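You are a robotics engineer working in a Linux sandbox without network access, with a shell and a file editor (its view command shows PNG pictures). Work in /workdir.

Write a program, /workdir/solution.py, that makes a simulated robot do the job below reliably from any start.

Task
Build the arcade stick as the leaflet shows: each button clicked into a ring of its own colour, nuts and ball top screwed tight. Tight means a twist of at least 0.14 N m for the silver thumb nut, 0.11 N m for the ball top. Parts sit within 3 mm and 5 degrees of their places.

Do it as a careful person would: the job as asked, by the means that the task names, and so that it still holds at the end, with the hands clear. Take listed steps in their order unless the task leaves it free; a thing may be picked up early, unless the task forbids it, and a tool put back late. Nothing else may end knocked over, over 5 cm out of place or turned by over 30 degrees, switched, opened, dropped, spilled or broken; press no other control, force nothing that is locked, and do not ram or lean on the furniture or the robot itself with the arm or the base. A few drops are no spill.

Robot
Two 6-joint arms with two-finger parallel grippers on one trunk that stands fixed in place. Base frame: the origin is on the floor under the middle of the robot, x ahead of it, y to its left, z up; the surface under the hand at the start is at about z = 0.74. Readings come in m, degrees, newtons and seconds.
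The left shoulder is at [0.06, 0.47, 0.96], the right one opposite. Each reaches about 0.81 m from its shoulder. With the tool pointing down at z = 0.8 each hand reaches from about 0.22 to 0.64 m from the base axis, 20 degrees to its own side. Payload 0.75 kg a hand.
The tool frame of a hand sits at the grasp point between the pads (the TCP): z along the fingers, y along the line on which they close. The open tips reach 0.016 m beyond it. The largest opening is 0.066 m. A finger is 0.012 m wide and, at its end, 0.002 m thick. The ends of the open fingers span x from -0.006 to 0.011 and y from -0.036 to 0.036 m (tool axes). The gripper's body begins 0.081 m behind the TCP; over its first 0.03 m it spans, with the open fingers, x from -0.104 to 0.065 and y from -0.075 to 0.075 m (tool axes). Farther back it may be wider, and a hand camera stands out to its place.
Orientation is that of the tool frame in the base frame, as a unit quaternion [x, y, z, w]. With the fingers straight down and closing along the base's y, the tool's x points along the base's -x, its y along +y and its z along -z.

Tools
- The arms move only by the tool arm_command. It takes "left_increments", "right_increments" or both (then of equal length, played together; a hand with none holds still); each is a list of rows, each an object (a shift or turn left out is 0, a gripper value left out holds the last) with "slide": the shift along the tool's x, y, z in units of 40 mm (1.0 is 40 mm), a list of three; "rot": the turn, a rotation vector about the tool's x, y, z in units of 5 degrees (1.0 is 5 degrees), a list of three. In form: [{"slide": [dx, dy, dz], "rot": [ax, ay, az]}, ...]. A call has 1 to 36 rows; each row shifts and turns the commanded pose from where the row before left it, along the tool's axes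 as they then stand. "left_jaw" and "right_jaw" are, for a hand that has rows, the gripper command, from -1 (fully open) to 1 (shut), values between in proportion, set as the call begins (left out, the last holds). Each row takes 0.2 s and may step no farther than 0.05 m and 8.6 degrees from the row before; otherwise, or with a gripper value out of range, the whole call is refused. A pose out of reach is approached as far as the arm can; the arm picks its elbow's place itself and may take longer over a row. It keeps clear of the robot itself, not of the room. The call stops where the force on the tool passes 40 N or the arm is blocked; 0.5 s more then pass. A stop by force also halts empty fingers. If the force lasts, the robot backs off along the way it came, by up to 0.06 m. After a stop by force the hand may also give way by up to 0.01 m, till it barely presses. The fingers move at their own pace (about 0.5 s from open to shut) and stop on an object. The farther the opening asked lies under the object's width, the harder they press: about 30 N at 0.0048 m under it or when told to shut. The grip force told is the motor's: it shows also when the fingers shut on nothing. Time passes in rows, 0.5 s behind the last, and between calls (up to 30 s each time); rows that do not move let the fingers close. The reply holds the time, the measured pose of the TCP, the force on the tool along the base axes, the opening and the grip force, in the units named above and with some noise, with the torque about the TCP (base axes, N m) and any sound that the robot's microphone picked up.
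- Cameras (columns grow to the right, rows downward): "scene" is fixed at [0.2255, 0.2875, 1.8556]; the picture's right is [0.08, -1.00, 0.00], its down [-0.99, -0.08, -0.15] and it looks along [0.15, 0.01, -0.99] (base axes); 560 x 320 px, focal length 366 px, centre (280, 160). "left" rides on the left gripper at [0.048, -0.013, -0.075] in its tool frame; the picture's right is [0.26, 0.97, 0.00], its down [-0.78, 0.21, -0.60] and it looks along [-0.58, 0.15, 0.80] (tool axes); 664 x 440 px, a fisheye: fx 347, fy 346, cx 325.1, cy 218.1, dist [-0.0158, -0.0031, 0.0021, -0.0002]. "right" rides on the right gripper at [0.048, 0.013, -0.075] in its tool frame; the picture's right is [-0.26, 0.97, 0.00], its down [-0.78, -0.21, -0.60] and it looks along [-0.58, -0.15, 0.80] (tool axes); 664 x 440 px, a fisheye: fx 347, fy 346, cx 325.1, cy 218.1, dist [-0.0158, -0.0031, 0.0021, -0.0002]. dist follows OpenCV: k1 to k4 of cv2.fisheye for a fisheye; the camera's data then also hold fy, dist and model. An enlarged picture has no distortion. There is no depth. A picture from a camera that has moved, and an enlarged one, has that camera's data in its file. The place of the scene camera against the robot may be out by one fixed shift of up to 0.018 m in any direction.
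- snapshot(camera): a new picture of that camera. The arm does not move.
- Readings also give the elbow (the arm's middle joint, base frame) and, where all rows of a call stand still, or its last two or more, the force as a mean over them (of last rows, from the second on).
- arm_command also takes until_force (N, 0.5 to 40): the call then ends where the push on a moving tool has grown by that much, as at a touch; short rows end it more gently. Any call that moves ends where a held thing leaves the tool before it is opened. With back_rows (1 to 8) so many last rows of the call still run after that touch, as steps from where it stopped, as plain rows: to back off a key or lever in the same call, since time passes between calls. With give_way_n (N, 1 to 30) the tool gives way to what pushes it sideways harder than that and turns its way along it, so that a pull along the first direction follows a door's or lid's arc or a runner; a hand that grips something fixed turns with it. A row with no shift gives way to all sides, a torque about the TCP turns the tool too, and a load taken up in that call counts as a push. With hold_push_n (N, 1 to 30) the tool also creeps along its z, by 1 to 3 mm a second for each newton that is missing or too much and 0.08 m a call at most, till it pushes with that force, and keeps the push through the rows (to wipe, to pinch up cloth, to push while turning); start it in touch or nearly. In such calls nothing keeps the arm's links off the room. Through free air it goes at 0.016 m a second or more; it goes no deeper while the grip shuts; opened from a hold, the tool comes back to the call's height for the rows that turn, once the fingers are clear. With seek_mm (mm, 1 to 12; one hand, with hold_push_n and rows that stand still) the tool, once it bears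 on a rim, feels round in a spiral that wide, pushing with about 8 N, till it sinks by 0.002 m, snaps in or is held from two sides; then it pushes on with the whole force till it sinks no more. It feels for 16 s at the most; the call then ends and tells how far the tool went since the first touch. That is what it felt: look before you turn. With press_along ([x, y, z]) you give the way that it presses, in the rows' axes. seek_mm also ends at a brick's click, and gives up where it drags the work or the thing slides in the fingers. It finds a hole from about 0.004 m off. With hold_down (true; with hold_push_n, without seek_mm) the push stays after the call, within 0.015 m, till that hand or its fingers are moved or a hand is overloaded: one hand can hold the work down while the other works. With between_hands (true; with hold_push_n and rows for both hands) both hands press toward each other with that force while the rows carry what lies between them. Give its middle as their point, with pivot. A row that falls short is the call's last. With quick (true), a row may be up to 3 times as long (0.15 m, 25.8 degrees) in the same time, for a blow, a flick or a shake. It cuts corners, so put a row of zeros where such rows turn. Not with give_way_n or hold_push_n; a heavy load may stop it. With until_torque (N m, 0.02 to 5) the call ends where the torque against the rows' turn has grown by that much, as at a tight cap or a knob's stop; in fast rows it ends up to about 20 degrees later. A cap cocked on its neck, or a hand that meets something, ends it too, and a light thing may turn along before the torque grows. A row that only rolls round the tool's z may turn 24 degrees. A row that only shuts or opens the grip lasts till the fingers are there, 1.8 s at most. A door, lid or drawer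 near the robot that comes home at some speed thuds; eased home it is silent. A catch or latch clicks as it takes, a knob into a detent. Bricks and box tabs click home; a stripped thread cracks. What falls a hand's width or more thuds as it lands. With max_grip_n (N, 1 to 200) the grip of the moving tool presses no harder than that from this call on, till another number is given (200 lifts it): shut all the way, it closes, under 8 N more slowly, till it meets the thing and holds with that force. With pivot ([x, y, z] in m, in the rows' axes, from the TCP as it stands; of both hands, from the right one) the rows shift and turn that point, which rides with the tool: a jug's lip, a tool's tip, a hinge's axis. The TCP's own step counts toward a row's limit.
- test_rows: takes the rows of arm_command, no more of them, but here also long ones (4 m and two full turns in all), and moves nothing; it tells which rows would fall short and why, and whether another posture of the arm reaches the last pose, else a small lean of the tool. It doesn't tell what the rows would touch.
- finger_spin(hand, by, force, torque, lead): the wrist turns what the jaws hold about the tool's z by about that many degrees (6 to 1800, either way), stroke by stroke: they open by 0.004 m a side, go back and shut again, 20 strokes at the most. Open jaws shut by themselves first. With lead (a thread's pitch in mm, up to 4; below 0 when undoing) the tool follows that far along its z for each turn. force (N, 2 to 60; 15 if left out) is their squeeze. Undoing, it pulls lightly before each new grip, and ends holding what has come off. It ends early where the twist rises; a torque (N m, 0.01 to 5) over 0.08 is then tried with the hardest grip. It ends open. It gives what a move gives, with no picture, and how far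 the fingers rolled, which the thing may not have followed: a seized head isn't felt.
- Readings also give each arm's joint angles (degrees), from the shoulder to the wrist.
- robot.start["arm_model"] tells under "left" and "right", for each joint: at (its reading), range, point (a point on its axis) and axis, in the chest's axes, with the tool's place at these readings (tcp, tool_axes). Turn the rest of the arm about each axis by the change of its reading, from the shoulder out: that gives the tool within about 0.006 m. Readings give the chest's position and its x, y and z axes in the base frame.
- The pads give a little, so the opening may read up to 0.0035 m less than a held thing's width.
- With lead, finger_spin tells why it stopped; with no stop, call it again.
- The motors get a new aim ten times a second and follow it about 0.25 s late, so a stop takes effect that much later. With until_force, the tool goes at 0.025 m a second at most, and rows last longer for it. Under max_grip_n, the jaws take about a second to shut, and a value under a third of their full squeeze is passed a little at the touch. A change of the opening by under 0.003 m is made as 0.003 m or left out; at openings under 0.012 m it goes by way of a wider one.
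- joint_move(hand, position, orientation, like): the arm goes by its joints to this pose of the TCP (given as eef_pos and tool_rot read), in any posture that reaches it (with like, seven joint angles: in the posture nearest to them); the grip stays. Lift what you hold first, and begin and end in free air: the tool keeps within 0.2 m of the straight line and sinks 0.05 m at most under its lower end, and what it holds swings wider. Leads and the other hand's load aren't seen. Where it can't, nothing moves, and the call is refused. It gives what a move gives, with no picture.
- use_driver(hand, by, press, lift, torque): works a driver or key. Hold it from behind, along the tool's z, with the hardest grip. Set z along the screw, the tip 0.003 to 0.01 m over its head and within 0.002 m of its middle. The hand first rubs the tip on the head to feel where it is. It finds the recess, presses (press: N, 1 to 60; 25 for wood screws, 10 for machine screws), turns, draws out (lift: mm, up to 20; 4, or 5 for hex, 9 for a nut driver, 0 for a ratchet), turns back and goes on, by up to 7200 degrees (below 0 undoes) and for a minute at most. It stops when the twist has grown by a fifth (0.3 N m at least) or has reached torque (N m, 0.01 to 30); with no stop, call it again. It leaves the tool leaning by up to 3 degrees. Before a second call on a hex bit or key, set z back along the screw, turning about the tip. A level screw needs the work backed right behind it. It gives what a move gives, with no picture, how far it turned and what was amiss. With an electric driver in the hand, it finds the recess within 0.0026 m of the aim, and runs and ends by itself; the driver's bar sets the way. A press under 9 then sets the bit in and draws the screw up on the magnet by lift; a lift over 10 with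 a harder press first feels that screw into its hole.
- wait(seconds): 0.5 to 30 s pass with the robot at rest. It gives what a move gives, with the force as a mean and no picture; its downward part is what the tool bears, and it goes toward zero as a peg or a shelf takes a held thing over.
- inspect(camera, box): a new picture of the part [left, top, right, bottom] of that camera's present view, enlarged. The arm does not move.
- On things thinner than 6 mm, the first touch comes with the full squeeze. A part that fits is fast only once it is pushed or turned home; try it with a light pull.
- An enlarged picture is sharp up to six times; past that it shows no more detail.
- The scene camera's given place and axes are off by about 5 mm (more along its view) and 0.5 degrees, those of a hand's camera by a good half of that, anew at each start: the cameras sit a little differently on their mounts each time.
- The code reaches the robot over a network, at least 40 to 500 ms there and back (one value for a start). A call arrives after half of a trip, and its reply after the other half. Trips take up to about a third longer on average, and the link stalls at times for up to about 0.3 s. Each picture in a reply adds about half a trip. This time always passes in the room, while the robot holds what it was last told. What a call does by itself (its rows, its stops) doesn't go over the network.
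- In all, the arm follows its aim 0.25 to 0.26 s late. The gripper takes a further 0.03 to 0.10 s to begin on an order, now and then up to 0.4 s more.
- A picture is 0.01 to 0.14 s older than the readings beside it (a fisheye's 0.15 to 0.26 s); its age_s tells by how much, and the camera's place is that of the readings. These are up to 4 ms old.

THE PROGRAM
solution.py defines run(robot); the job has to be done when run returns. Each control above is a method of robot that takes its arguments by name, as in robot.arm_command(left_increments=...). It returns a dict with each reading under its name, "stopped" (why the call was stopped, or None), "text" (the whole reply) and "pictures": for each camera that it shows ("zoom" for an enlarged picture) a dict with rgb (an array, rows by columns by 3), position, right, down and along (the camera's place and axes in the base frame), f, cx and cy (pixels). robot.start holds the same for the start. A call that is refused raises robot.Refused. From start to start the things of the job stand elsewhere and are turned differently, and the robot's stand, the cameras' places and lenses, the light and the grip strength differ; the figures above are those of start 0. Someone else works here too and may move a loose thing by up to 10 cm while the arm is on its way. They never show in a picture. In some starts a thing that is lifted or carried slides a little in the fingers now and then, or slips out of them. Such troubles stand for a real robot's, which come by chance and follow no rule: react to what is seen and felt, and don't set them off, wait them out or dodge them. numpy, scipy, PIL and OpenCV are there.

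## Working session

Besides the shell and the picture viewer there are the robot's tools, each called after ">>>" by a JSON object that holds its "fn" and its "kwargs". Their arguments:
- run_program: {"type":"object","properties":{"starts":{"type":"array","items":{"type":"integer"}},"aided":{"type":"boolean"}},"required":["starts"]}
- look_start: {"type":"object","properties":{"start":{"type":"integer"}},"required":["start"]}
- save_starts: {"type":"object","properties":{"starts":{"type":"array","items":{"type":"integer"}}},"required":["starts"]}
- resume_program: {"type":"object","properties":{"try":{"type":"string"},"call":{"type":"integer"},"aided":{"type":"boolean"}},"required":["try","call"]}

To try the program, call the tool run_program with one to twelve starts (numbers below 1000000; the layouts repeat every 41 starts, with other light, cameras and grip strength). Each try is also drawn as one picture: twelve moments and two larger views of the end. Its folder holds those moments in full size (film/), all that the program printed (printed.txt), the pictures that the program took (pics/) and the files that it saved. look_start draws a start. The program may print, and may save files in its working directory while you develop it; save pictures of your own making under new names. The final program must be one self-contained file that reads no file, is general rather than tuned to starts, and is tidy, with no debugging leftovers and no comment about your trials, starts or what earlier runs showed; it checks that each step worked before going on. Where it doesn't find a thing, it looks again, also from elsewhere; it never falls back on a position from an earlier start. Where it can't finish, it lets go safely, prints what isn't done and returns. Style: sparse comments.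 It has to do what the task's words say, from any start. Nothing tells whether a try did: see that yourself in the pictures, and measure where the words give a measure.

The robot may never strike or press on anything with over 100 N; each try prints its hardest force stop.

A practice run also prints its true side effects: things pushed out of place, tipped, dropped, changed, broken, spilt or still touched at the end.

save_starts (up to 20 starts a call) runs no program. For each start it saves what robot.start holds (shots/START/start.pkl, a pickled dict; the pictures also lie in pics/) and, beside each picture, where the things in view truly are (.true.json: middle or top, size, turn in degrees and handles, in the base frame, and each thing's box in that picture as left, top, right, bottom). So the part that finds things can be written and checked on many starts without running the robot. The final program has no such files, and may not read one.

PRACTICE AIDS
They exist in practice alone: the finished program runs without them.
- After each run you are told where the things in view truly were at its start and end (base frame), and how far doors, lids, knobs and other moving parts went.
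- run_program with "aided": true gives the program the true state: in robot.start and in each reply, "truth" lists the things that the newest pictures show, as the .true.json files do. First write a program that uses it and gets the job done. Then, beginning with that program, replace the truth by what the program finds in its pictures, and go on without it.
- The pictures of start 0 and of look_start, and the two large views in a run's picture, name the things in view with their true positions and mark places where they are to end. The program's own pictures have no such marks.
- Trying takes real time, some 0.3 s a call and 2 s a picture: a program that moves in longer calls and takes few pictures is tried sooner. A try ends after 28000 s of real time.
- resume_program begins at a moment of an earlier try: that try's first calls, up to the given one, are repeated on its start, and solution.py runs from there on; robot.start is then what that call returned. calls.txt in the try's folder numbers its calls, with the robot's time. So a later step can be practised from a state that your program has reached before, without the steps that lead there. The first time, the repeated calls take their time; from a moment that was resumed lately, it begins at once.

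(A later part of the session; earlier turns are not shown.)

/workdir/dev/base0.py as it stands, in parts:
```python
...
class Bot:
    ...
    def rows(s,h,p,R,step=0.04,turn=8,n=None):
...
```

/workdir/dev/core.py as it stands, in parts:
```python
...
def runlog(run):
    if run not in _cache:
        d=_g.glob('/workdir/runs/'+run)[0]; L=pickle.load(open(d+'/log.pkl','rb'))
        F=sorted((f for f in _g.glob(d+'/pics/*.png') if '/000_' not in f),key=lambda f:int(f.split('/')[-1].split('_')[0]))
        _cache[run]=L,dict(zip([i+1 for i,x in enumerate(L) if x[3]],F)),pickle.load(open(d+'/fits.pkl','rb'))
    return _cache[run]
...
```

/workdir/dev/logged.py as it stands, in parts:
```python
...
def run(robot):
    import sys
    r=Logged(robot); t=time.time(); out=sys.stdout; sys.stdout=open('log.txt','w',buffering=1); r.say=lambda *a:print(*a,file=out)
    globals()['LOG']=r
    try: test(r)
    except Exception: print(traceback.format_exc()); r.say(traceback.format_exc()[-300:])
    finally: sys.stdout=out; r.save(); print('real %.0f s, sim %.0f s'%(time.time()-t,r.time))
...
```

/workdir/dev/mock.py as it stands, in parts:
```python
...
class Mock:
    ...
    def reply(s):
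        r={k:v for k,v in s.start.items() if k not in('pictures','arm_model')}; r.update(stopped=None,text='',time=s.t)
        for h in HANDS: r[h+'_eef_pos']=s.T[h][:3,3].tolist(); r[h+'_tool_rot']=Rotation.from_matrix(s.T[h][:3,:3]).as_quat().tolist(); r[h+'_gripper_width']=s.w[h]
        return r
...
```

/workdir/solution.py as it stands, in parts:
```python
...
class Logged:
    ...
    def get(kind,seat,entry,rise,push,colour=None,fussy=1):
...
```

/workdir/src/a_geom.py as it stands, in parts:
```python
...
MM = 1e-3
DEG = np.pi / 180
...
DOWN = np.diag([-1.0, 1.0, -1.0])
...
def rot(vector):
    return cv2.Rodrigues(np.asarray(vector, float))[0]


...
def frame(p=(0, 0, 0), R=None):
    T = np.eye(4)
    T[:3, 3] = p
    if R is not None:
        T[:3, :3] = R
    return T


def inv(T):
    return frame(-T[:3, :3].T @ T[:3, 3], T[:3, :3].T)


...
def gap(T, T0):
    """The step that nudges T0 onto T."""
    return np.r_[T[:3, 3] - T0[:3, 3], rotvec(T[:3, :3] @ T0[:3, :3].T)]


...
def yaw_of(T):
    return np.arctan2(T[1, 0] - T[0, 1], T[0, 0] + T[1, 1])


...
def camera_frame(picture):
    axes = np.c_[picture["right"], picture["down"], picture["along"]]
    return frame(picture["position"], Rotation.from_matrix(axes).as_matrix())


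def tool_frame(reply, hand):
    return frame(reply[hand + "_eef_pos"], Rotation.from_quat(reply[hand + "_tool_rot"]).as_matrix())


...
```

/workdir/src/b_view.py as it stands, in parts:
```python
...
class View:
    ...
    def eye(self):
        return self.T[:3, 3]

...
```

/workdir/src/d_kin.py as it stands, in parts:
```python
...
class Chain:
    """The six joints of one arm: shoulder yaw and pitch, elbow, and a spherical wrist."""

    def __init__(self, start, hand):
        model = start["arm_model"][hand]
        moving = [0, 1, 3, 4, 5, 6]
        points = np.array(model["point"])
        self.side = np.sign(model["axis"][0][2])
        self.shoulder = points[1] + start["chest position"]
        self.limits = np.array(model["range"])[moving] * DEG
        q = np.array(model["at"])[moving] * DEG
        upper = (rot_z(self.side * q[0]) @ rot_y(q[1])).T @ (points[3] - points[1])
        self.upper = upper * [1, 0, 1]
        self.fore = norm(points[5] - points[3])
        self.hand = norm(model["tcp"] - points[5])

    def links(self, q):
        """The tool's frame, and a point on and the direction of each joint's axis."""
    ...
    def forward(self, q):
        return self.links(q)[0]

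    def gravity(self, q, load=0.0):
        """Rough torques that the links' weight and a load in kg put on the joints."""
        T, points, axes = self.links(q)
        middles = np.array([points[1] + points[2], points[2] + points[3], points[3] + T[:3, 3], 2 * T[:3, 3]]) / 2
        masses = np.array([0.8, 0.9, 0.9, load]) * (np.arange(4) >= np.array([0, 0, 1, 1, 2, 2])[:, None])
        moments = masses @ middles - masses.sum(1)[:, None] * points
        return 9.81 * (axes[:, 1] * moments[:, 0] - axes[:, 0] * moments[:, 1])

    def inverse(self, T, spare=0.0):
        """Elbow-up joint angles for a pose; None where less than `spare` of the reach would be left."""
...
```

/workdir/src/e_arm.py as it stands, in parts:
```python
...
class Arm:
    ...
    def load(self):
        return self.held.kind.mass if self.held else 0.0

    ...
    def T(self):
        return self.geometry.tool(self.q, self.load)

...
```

View /workdir/pics/v.png

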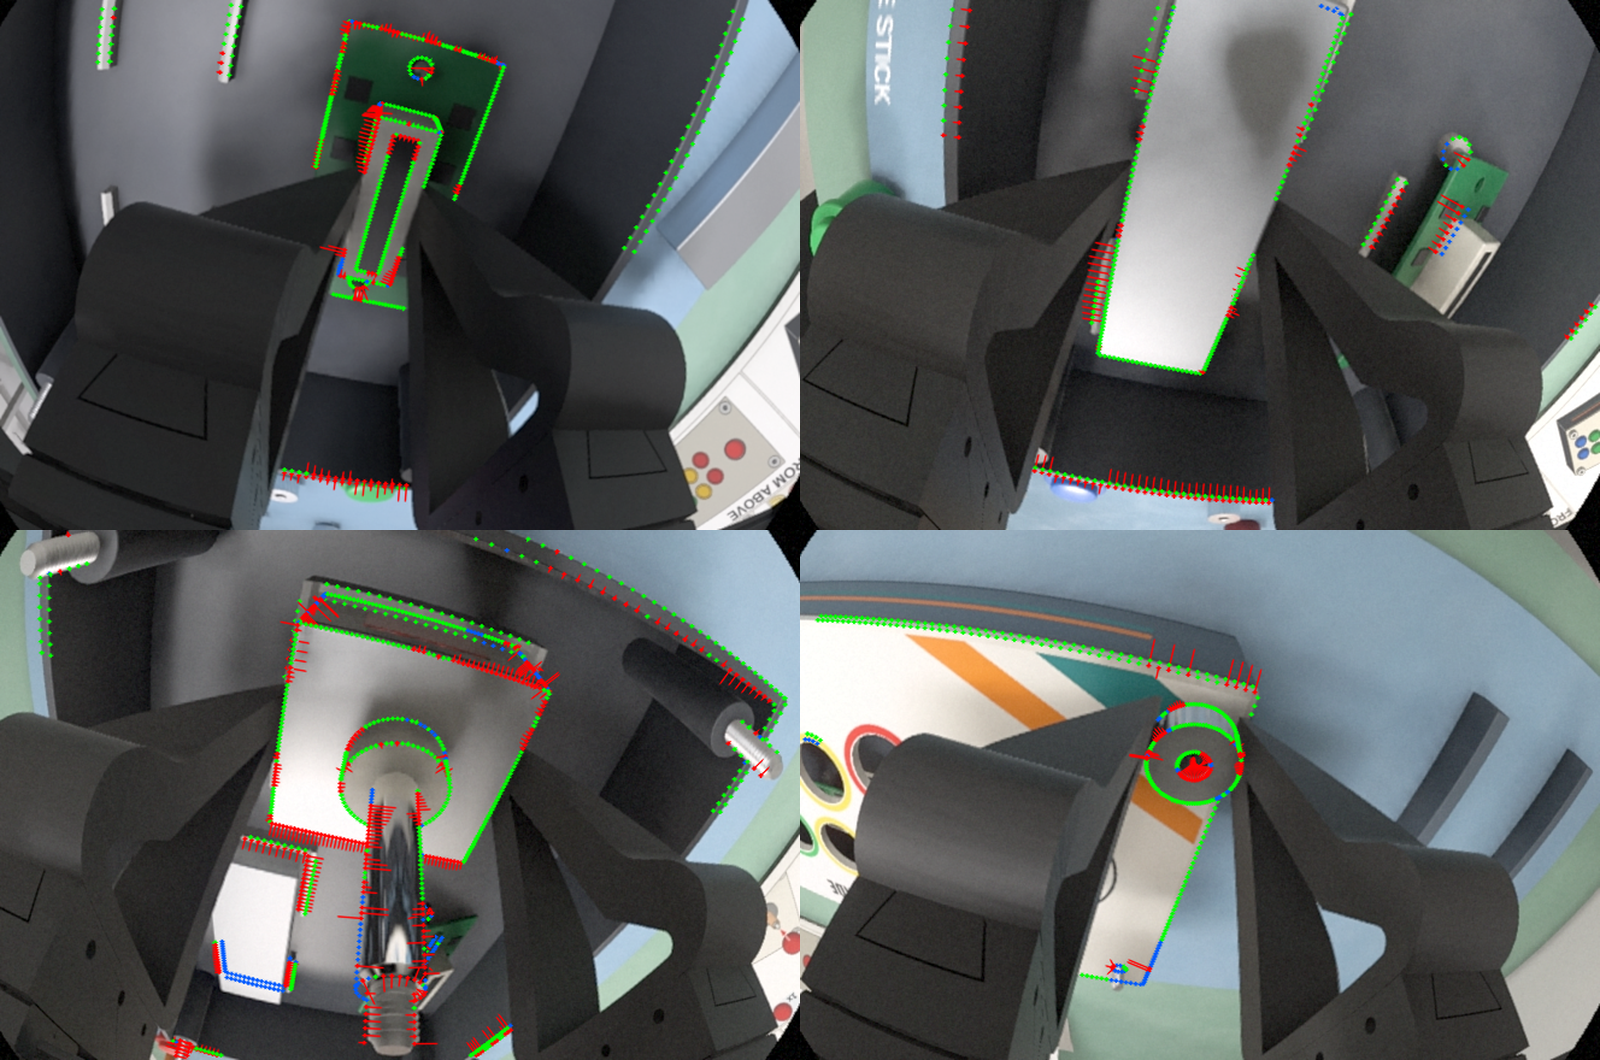

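```bash
cd /workdir && dev/py <<'E'
np.set_printoptions(precision=2,suppress=True)
L,F,X=runlog('014_start0'); st=pickle.load(open('/workdir/runs/014_start0/start.pkl','rb')); ch=Chain(st,'left')
for x in X:
    if x['call'] in (136,139,147,152): print(x['call'],x['tag'],x['T'][:3,3]*1e3,round(np.degrees(yaw_of(x['T'])),2),(x['T']@frame([0,.078,.004]))[:3,3]*1e3 if x['tag']=='sight' else '', np.degrees(x['posture'][0]))
for i in range(138,149):
    n,k,r,p=L[i-1]
    if 'left_eef_pos' in r: print(i,n,np.array(r['left_eef_pos'])*1e3,np.degrees(ch.inverse(tool_frame(r,'left'))),r['left_wrist_force'],len(k.get('left_increments',[])))
E
```

```text
136 grip [437.07 401.21 778.45] -90.15  [ 10.56  21.79 111.23   0.24  46.1  -78.25]
136 sight [436.61 326.45 747.77] 0.01 [436.6  404.45 751.76] [ 10.56  21.79 111.23   0.24  46.1  -78.25]
139 grip [438.45 403.01 769.12] -89.48  [ 10.56  23.01 111.58  -0.43  44.18 -77.33]
139 sight [436.81 326.02 748.12] 0.03 [436.77 404.02 752.03] [ 10.56  23.01 111.58  -0.43  44.18 -77.33]
147 grip [436.58 404.77 752.44] -89.74  [ 10.77  25.46 111.6   -1.24  42.58 -76.79]
152 locate [436.53 404.38 752.4 ] -89.7  [ 10.93  22.01 110.21  -0.88  46.82 -76.68]
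138 arm_command [441.9 401.9 802.2] [ 10.4   22.91 111.9   -0.78  44.15 -77.27] [1.5, 0.2, -0.2] 1
140 arm_command [440.4 402.1 799.5] [ 10.41  23.07 112.33  -0.78  43.55 -77.41] [0.5, 0.2, -0.9] 1
141 arm_command [439.7 400.5 798.2] [ 10.53  23.21 112.44  -0.41  43.34 -78.21] [-0.2, -0.6, -0.9] 1
142 arm_command [441.3 400.4 800. ] [ 10.8   23.19 111.98  -1.24  43.85 -77.18] [0.3, -0.1, -2.9] 1
143 arm_command [442.1 400.7 796.5] [ 10.78  23.74 111.94  -1.39  43.28 -77.08] [-0.3, 1.2, 2.4] 6
144 arm_command [441.1 401.6 795.6] [ 10.56  23.84 111.99  -1.06  43.41 -77.21] [-1.9, 1.3, 0.3] 10
145 arm_command [440.3 401.8 793.5] [ 10.65  24.15 112.    -1.34  43.39 -76.92] [-0.7, 0.7, -0.9] 10
146 arm_command [440.4 402.4 785.6] [ 10.63  25.33 111.98  -1.56  42.41 -76.77] [1.0, 0.6, 0.7] 7
148 arm_command [440.4 402.  786.1] [ 10.72  25.32 111.87  -1.64  42.64 -76.45] [-1.2, 0.6, -1.4] 1
```

```bash
cd /workdir && dev/py <<'E'
np.set_printoptions(precision=2,suppress=True)
L,F,X=runlog('014_start0'); st=pickle.load(open('/workdir/runs/014_start0/start.pkl','rb')); ch=Chain(st,'left')
G=[]
for x in X:
    c=x['call']
    if L[c-1][1]['camera']!='left' or L[c-2][0]!='arm_command': continue
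    r=L[c-2][2]; T=tool_frame(r,'left'); g=gap(ch.forward(x['posture'][0]),T); g=np.r_[g[:3]@T[:3,:3],g[3:]@T[:3,:3]]*U
    j=np.array(r['left_joint angles'])[[0,1,3,4,5,6]]
    G.append(np.r_[g,np.degrees(x['posture'][0])-j,np.degrees(ch.inverse(T))-j])
    if c in(136,139,147): print(c,gap(ch.forward(x['posture'][0]),T)*U)
G=np.array(G); print(len(G))
for a,n in((0,'pic-reply, tool axes'),(6,'pic-joints'),(12,'reply-joints')): print(n,np.median(G[:,a:a+6],0),1.48*np.median(abs(G[:,a:a+6]-np.median(G[:,a:a+6],0)),0))
print(L[145][2]['left_joint angles'],L[145][2]['left_tool_rot'], L[146][2].keys())
print([ (k,v) for k,v in L[146][3]['left'].items()])
E
```

```text
136 [ 1.55 -1.98  0.52 -0.18 -0.02  0.06]
136 [ 1.55 -1.98  0.52 -0.18 -0.02  0.06]
139 [ 1.49 -2.23  0.51 -0.27 -0.14  0.02]
139 [ 1.49 -2.23  0.51 -0.27 -0.14  0.02]
147 [ 1.49 -2.02  0.52 -0.22 -0.05  0.06]
84
pic-reply, tool axes [-1.49  0.45 -0.48 -0.06 -0.16 -0.02] [0.74 0.55 0.19 0.06 0.07 0.04]
pic-joints [ 0.01  0.14 -0.34  0.    0.01  0.04] [0.06 0.11 0.24 0.13 0.1  0.1 ]
reply-joints [-0.    0.04 -0.04  0.03 -0.03  0.04] [0.05 0.05 0.07 0.08 0.08 0.09]
[10.6, 25.3, 0.0, 112.0, -1.6, 42.5, -76.7] [0.698, 0.716, 0.009, -0.003] dict_keys(['stopped', 'text', 'taken', 'truth'])
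[('position', array([0.43, 0.45, 0.86])), ('right', array([0.96, 0.28, 0.01])), ('down', array([ 0.22, -0.78,  0.59])), ('along', array([ 0.17, -0.56, -0.81])), ('f', 347
```

```bash
cd /workdir && dev/py <<'E'
np.set_printoptions(precision=2,suppress=True)
L,F,X=runlog('014_start0'); st=pickle.load(open('/workdir/runs/014_start0/start.pkl','rb')); ch=Chain(st,'left')
M0=inv(tool_frame(st,'left'))@camera_frame(st['pictures']['left']); rows=[]
for c,(n,k,r,p) in enumerate(L,1):
    if p and k['camera']=='left':
        j=c-2
        while 'left_eef_pos' not in L[j][2]: j-=1
        pic=list(p.values())[0]; M=inv(tool_frame(L[j][2],'left'))@camera_frame(pic)
        g=gap(inv(M),inv(M0)); T=camera_frame(pic)@inv(M0); g=gap(T,tool_frame(L[j][2],'left')); R=T[:3,:3]
        rows.append((c,n,bool(L[j][1].get('quick')),np.r_[g[:3]@R,g[3:]@R]*U,round(np.degrees(yaw_of(T@frame(R=DOWN))))))
for r in rows[:5]+rows[20:44:2]: print(*r)
for q in(0,1):
  for n in('snapshot','inspect'):
    G=np.array([r[3] for r in rows if r[2]==q and r[1]==n]); print(q,n,len(G),np.median(G,0),G.std(0))
print(repr(L[146][3]['left']['position'].tolist()),L[146][3]['left']['right'].tolist())
E
```

```text
3 snapshot True [ 0.45 -0.13  0.32  0.03  0.07  0.07] 20
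4 inspect True [ 0.51 -0.26  0.25  0.04  0.06  0.08] 20
6 snapshot True [ 1.03  1.21  0.38 -0.13 -0.02  0.04] 80
7 inspect True [ 1.03  1.21  0.38 -0.13 -0.02  0.04] 80
9 snapshot True [-1.39  1.87  0.18 -0.03 -0.12  0.03] -127
93 inspect True [ 0.08 -0.22  0.08 -0.07  0.04  0.01] 1
107 snapshot True [-1.43  1.25 -0.4  -0.05 -0.19  0.07] -89
120 snapshot False [-1.41  1.42 -0.12 -0.01 -0.1  -0.01] -89
128 inspect True [ 0.05 -0.19  0.06  0.   -0.02  0.1 ] 7
136 snapshot True [-1.56  1.39 -0.17  0.02 -0.11  0.01] -89
147 snapshot False [-1.6   1.32 -0.21 -0.01 -0.15  0.  ] -89
155 inspect True [-0.92  0.41 -0.12 -0.02  0.    0.1 ] -39
163 snapshot True [-1.17  0.23  0.3   0.06 -0.1   0.05] -37
178 snapshot False [-0.81  0.24 -0.32 -0.01 -0.09  0.08] -38
186 inspect True [-1.44  1.32 -0.33 -0.1  -0.12  0.12] -89
195 snapshot True [ 0.07 -0.05 -0.24 -0.1   0.06  0.03] 1
205 snapshot False [-0.16  0.12 -0.34 -0.02 -0.07  0.06] 1
0 snapshot 29 [-1.    0.27 -0.23 -0.01 -0.07  0.04] [0.58 0.53 0.16 0.04 0.07 0.04]
0 inspect 16 [-0.41  1.38 -0.17 -0.08 -0.12  0.07] [0.61 1.08 0.18 0.06 0.07 0.05]
1 snapshot 13 [-0.75  0.23 -0.08 -0.03 -0.09  0.05] [0.82 0.67 0.24 0.05 0.08 0.04]
1 inspect 20 [-1.06  0.7   0.02 -0.03 -0.11  0.06] [0.7  0.68 0.54 0.06 0.07 0.05]
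[0.4258, 0.4477, 0.861] [0.9597, 0.281, 0.0109]
```

```bash
cd /workdir && dev/py <<'E'
np.set_printoptions(precision=3,suppress=True)
for run in('014_start0','014_start7'):
  L,F,X=runlog(run); st=pickle.load(open(f'/workdir/runs/{run}/start.pkl','rb')); ch=Chain(st,'left')
  M0=inv(tool_frame(st,'left'))@camera_frame(st['pictures']['left'])
  def fused(r,sq,sj):
    T=tool_frame(r,'left'); q=np.array(r['left_joint angles'])[[0,1,3,4,5,6]]*DEG; T0,P,A=ch.links(q)
    J=np.vstack([np.cross(A,T0[:3,3]-P).T,A.T]); W=1/np.r_[[.06*MM]*3,[sq*DEG]*3]**2
    return ch.forward(q+np.linalg.solve(J.T*W@J+np.eye(6)/(sj*DEG)**2,J.T*W@gap(T,T0)))
  for name,f in (('quat',lambda r:tool_frame(r,'left')),('joints',lambda r:ch.forward(np.array(r['left_joint angles'])[[0,1,3,4,5,6]]*DEG)),('fused',lambda r:fused(r,.06,.04)),('fused2',lambda r:fused(r,.06,.02))):
    A=[];y=[]
    for c,(n,k,r,p) in enumerate(L,1):
      if p and k['camera']=='left' and L[c-2][0]=='arm_command':
        C=camera_frame(list(p.values())[0]); T=f(L[c-2][2]); R=T[:3,:3]; g=gap(C,T@M0)
        A.append(np.c_[np.eye(6),block_diag(R,R)]); y.append(g)
    A=np.array(A);y=np.array(y); x=np.linalg.lstsq(A.reshape(-1,12),y.ravel(),rcond=1e-2)[0]; res=(y-A@x)*U
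    print(run[-6:],name,len(y),'base',x[:6]*U,'res',res.std(0))
E
```

```text
start0 quat 68 base [ 0.012 -1.267  0.046 -0.072  0.061 -0.001] res [0.162 0.17  0.208 0.042 0.046 0.048]
start0 joints 68 base [ 0.197 -1.365 -0.196 -0.073  0.049 -0.01 ] res [0.217 0.224 0.27  0.039 0.043 0.051]
start0 fused 68 base [ 0.046 -1.301  0.009 -0.058  0.067 -0.011] res [0.15  0.156 0.195 0.026 0.027 0.032]
start0 fused2 68 base [ 0.079 -1.312 -0.013 -0.064  0.065 -0.013] res [0.147 0.151 0.19  0.029 0.027 0.037]
start7 quat 29 base [-1.611 -0.806  0.191 -0.051 -0.06   0.071] res [0.182 0.164 0.162 0.042 0.037 0.056]
start7 joints 29 base [-1.775 -0.879  0.22  -0.069 -0.056  0.081] res [0.206 0.263 0.289 0.038 0.045 0.061]
start7 fused 29 base [-1.637 -0.79   0.163 -0.063 -0.074  0.067] res [0.161 0.14  0.157 0.024 0.026 0.045]
start7 fused2 29 base [-1.653 -0.79   0.173 -0.069 -0.071  0.075] res [0.161 0.138 0.157 0.025 0.028 0.049]
```

```bash
cd /workdir && python3 - <<'E'
def sub(f,a,b,n=1):
    s=open(f).read(); assert a in s,(f,a); open(f,'w').write(s.replace(a,b,n))
f='src/d_kin.py'
sub(f,'''        moving = [0, 1, 3, 4, 5, 6]
        points = np.array(model["point"])
''','''        points, moving = np.array(model["point"]), self.MOVING
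        self.name = hand
''')
sub(f,'''spherical wrist."""

''','''spherical wrist."""

    MOVING = [0, 1, 3, 4, 5, 6]

''')
sub(f,'''    def gravity(self, q, load=0.0):''','''    def jacobian(self, q, point):
        _, points, axes = self.links(q)
        return np.vstack([np.cross(axes, point - points).T, axes.T])

    def read(self, reply):
        """The joint angles that best agree with both the angles and the pose in a reply."""
        q, T = np.array(reply[self.name + "_joint angles"])[self.MOVING] * DEG, tool_frame(reply, self.name)
        J = self.jacobian(q, T[:3, 3])
        weighted = J.T / np.repeat([0.1 * MM, 0.06 * DEG], 3) ** 2
        return q + np.linalg.solve(weighted @ J + np.eye(6) / (0.035 * DEG) ** 2, weighted @ gap(T, self.forward(q)))

    def gravity(self, q, load=0.0):''')
E
dev/py <<'E'
np.set_printoptions(precision=2,suppress=True,linewidth=160)
for run,a,b in(('014_start1',41,50),('014_start0',110,118),('014_start0',282,290)):
  L,F,X=runlog(run); st=pickle.load(open(f'/workdir/runs/{run}/start.pkl','rb')); ch=Chain(st,'left'); q0=None
  for c in range(a-1,b+1):
    n,k,r,p=L[c-1]
    if n!='arm_command' or 'left_increments' not in k: continue
    q=ch.read(r)
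    if q0 is not None:
        T=ch.forward(q0)
        for w in k['left_increments']: T=T@frame(np.array(w['slide'])*.04,rot(np.array(w.get('rot',[0,0,0]))*5*DEG))
        print(c,len(k['left_increments']),'cmd',(ch.inverse(T)-q0)/DEG,'moved',(q-q0)/DEG,'dz %.1f'%((ch.forward(q)-ch.forward(q0))[2,3]*1e3),'Fz',r['left_wrist_force'][2])
    q0=q
  print('g',ch.gravity(q))
E
```

```text
42 1 cmd [-0.65 -1.5  -0.84  0.26 -0.35 -0.5 ] moved [-0.49  0.03 -0.11  0.4  -0.73 -0.5 ] dz 0.2 Fz -1.5
43 4 cmd [ 0.23  3.65 -0.04 -0.34 -1.74  0.52] moved [ 0.19  1.86 -0.   -0.21 -2.06  0.31] dz -18.3 Fz 1.2
44 2 cmd [-0.33  0.76  0.68  0.36 -0.66 -0.4 ] moved [-0.22  0.67  0.5   0.33 -0.9  -0.18] dz -9.0 Fz 0.5
45 1 cmd [ 0.   -0.03 -0.01 -0.   -0.27 -0.12] moved [-0.01  0.3  -0.15 -0.09  0.24  0.01] dz -2.2 Fz 2.3
46 1 cmd [ 0.35 -2.27 -1.24 -0.41  0.52  0.07] moved [ 0.02 -0.49 -0.47 -0.11 -0.07 -0.12] dz 7.1 Fz -1.4
47 1 cmd [ 0.09  2.61  0.05 -0.06  0.26  0.39] moved [ 0.05  1.07 -0.96 -0.23  1.02  0.18] dz -5.8 Fz 0.5
48 1 cmd [ 0.02 -2.96  1.57  0.43 -0.97  0.03] moved [ 0.01 -1.31  1.2   0.22 -1.21  0.01] dz 7.0 Fz -1.6
49 2 cmd [ 0.01  2.89 -0.91 -0.24  0.75 -0.06] moved [ 0.08  0.9  -0.09 -0.    0.44  0.1 ] dz -8.3 Fz 1.4
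50 1 cmd [-0.3  -2.59 -0.08 -0.13 -0.31 -0.31] moved [ 0.02 -0.79  0.03 -0.21 -0.29 -0.01] dz 7.5 Fz -1.1
g [-0.    9.8   3.72 -0.01 -0.    0.  ]
111 1 cmd [-0.62  0.44  0.42  1.22 -0.4  -1.55] moved [-0.71  0.38  0.43  1.01 -0.6  -1.08] dz -4.2 Fz -3.7
112 1 cmd [ 0.   -0.08 -0.02  0.48 -0.44 -0.62] moved [-0.05  0.    0.04  0.26 -0.44 -0.33] dz -0.2 Fz -3.8
113 1 cmd [ 0.46  0.11 -1.13 -0.08  1.03  0.12] moved [ 0.03 -0.   -0.36  0.11  1.04 -0.4 ] dz 1.3 Fz -3.7
114 1 cmd [ 0.   -0.08 -0.    0.34 -0.64 -0.19] moved [ 0.14  0.01 -0.11  0.5  -0.2  -0.21] dz 0.3 Fz -3.0
115 1 cmd [ 0.   -0.02 -0.   -0.64 -0.09  0.68] moved [-0.    0.02 -0.06 -0.39 -0.59  0.41] dz 0.1 Fz -5.0
116 1 cmd [ 0.    0.08  0.02 -0.09  0.66  0.  ] moved [-0.01 -0.   -0.02 -0.2   0.77 -0.01] dz 0.0 Fz -4.0
117 1 cmd [-0.   -0.02 -0.01  0.33 -0.35 -0.  ] moved [-0.01 -0.01 -0.04 -0.08 -0.01  0.2 ] dz 0.2 Fz -3.2
118 6 cmd [ 0.07  0.99  0.76 -0.11 -0.8   0.11] moved [ 0.05  0.78  0.09  0.2  -0.89  0.1 ] dz -5.6 Fz -2.8
g [-0.    6.79  2.72  0.02  0.01  0.  ]
283 2 cmd [-0.47  1.05  1.2   0.71 -1.25 -0.39] moved [-0.02  0.77  0.22  0.38 -0.73 -0.31] dz -6.7 Fz 1.1
284 1 cmd [ 0.   -0.   -0.   -0.5   0.    0.59] moved [-0.28  0.02  0.07  0.02 -0.07 -0.02] dz -0.5 Fz 0.1
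285 1 cmd [ 0.    0.    0.    0.4   0.   -0.38] moved [ 0.01  0.04  0.02  0.02 -0.07 -0.08] dz -0.4 Fz 0.6
286 1 cmd [ 0.31 -2.12  0.24  0.01 -0.12  0.28] moved [ 0.34 -1.01  0.71  0.14 -0.45  0.47] dz 4.3 Fz -0.9
287 1 cmd [-0.5   2.35 -1.07 -0.36  0.48 -0.55] moved [-0.36  0.99 -0.33 -0.08  0.2  -0.9 ] dz -5.8 Fz 0.4
288 1 cmd [ 0.33 -2.08 -0.17 -0.01  0.14  0.84] moved [-0.02 -0.7  -0.08 -0.18  0.06  0.92] dz 5.5 Fz -1.1
289 1 cmd [ 0.13  2.04  0.16  0.39 -0.11 -0.7 ] moved [ 0.    0.52 -0.06  0.39  0.   -1.21] dz -3.6 Fz 0.8
290 4 cmd [ 0.01  0.63  0.77  0.   -0.73  0.02] moved [ 0.01  0.76  0.29  0.02 -0.56  0.52] dz -6.9 Fz 0.7
g [-0.    7.08  3.27  0.   -0.01  0.  ]
```

```bash
cd /workdir && grep -E "sight" runs/014_start0/log.txt | cut -c1-90 | sed -n '25,32p'; dev/py <<'E'
st=pickle.load(open('/workdir/runs/014_start0/start.pkl','rb'))
L,F,X=runlog('014_start0'); last={}
for c,(n,k,r,p) in enumerate(L,1):
    for t in r.get('truth',[]):
        if t['name'] in('button panel','lever unit') or 'ball' in t['name']:
            v=(tuple(t['centre']),t['yaw'],t.get('tilt'))
            if last.get(t['name'])!=v and (c>180 or 'ball' in t['name']): print(c,t['name'],v, t['size'] if 'ball' in t['name'] else '')
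            last[t['name']]=v
print({t['name'] for _,_,r,_ in L for t in r.get('truth',[])})
E
```

```text
 240  567s sight left span 3 0.69/585 [ 1.3  1.3  0.6 -0.   0.1 -0.2] pic240
 244  570s sight left span 3 0.70/552 [ 1.1  0.8  0.6 -0.   0.1 -0.3] pic244
 278  764s sight left span 3 0.31/551 [-2.5  0.4  0.1 -0.1 -0.2 -0.8] pic278
 282  767s sight left span 3 0.12/532 [-1.1 -0.1 -0.1 -0.  -0.1 -0.1] pic282
 310  799s sight left span 3 0.51/516 [-2.6  0.6 -2.2 -0.1 -0.1 -1.3] pic310
 313  802s sight left span 3 0.51/492 [-2.4  0.3  0.1 -0.2 -0.1 -1.3] pic313
 336  830s sight left span 3 0.35/367 [-2.5  0.4 -1.5 -0.1 -0.  -0.6] pic336
 339  832s sight left span 3 0.20/333 [-1.3 -0.6  0.1  0.1  0.3 -0.1] pic339
256 lever unit ((0.44, 0.406, 0.8), 180.0, 0) 
256 button panel ((0.44, 0.329, 0.802), -91.0, 0) 
258 lever unit ((0.439, 0.407, 0.8), 179.0, 0) 
258 button panel ((0.438, 0.329, 0.802), -92.0, 0) 
260 lever unit ((0.439, 0.405, 0.8), 178.0, 0) 
260 button panel ((0.438, 0.327, 0.802), -92.0, 0) 
306 button panel ((0.438, 0.327, 0.801), -92.0, 0) 
307 button panel ((0.438, 0.327, 0.802), -92.0, 0) 
341 button panel ((0.438, 0.327, 0.801), -92.0, 0) 
342 button panel ((0.438, 0.327, 0.802), -92.0, 0) 
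{'encoder board', 'red arcade button', 'shaft sleeve', 'dust washer', 'lever unit', 'silver thumb nut', 'button panel', 'green arcade button', 'steel weight', 'yellow arc
```

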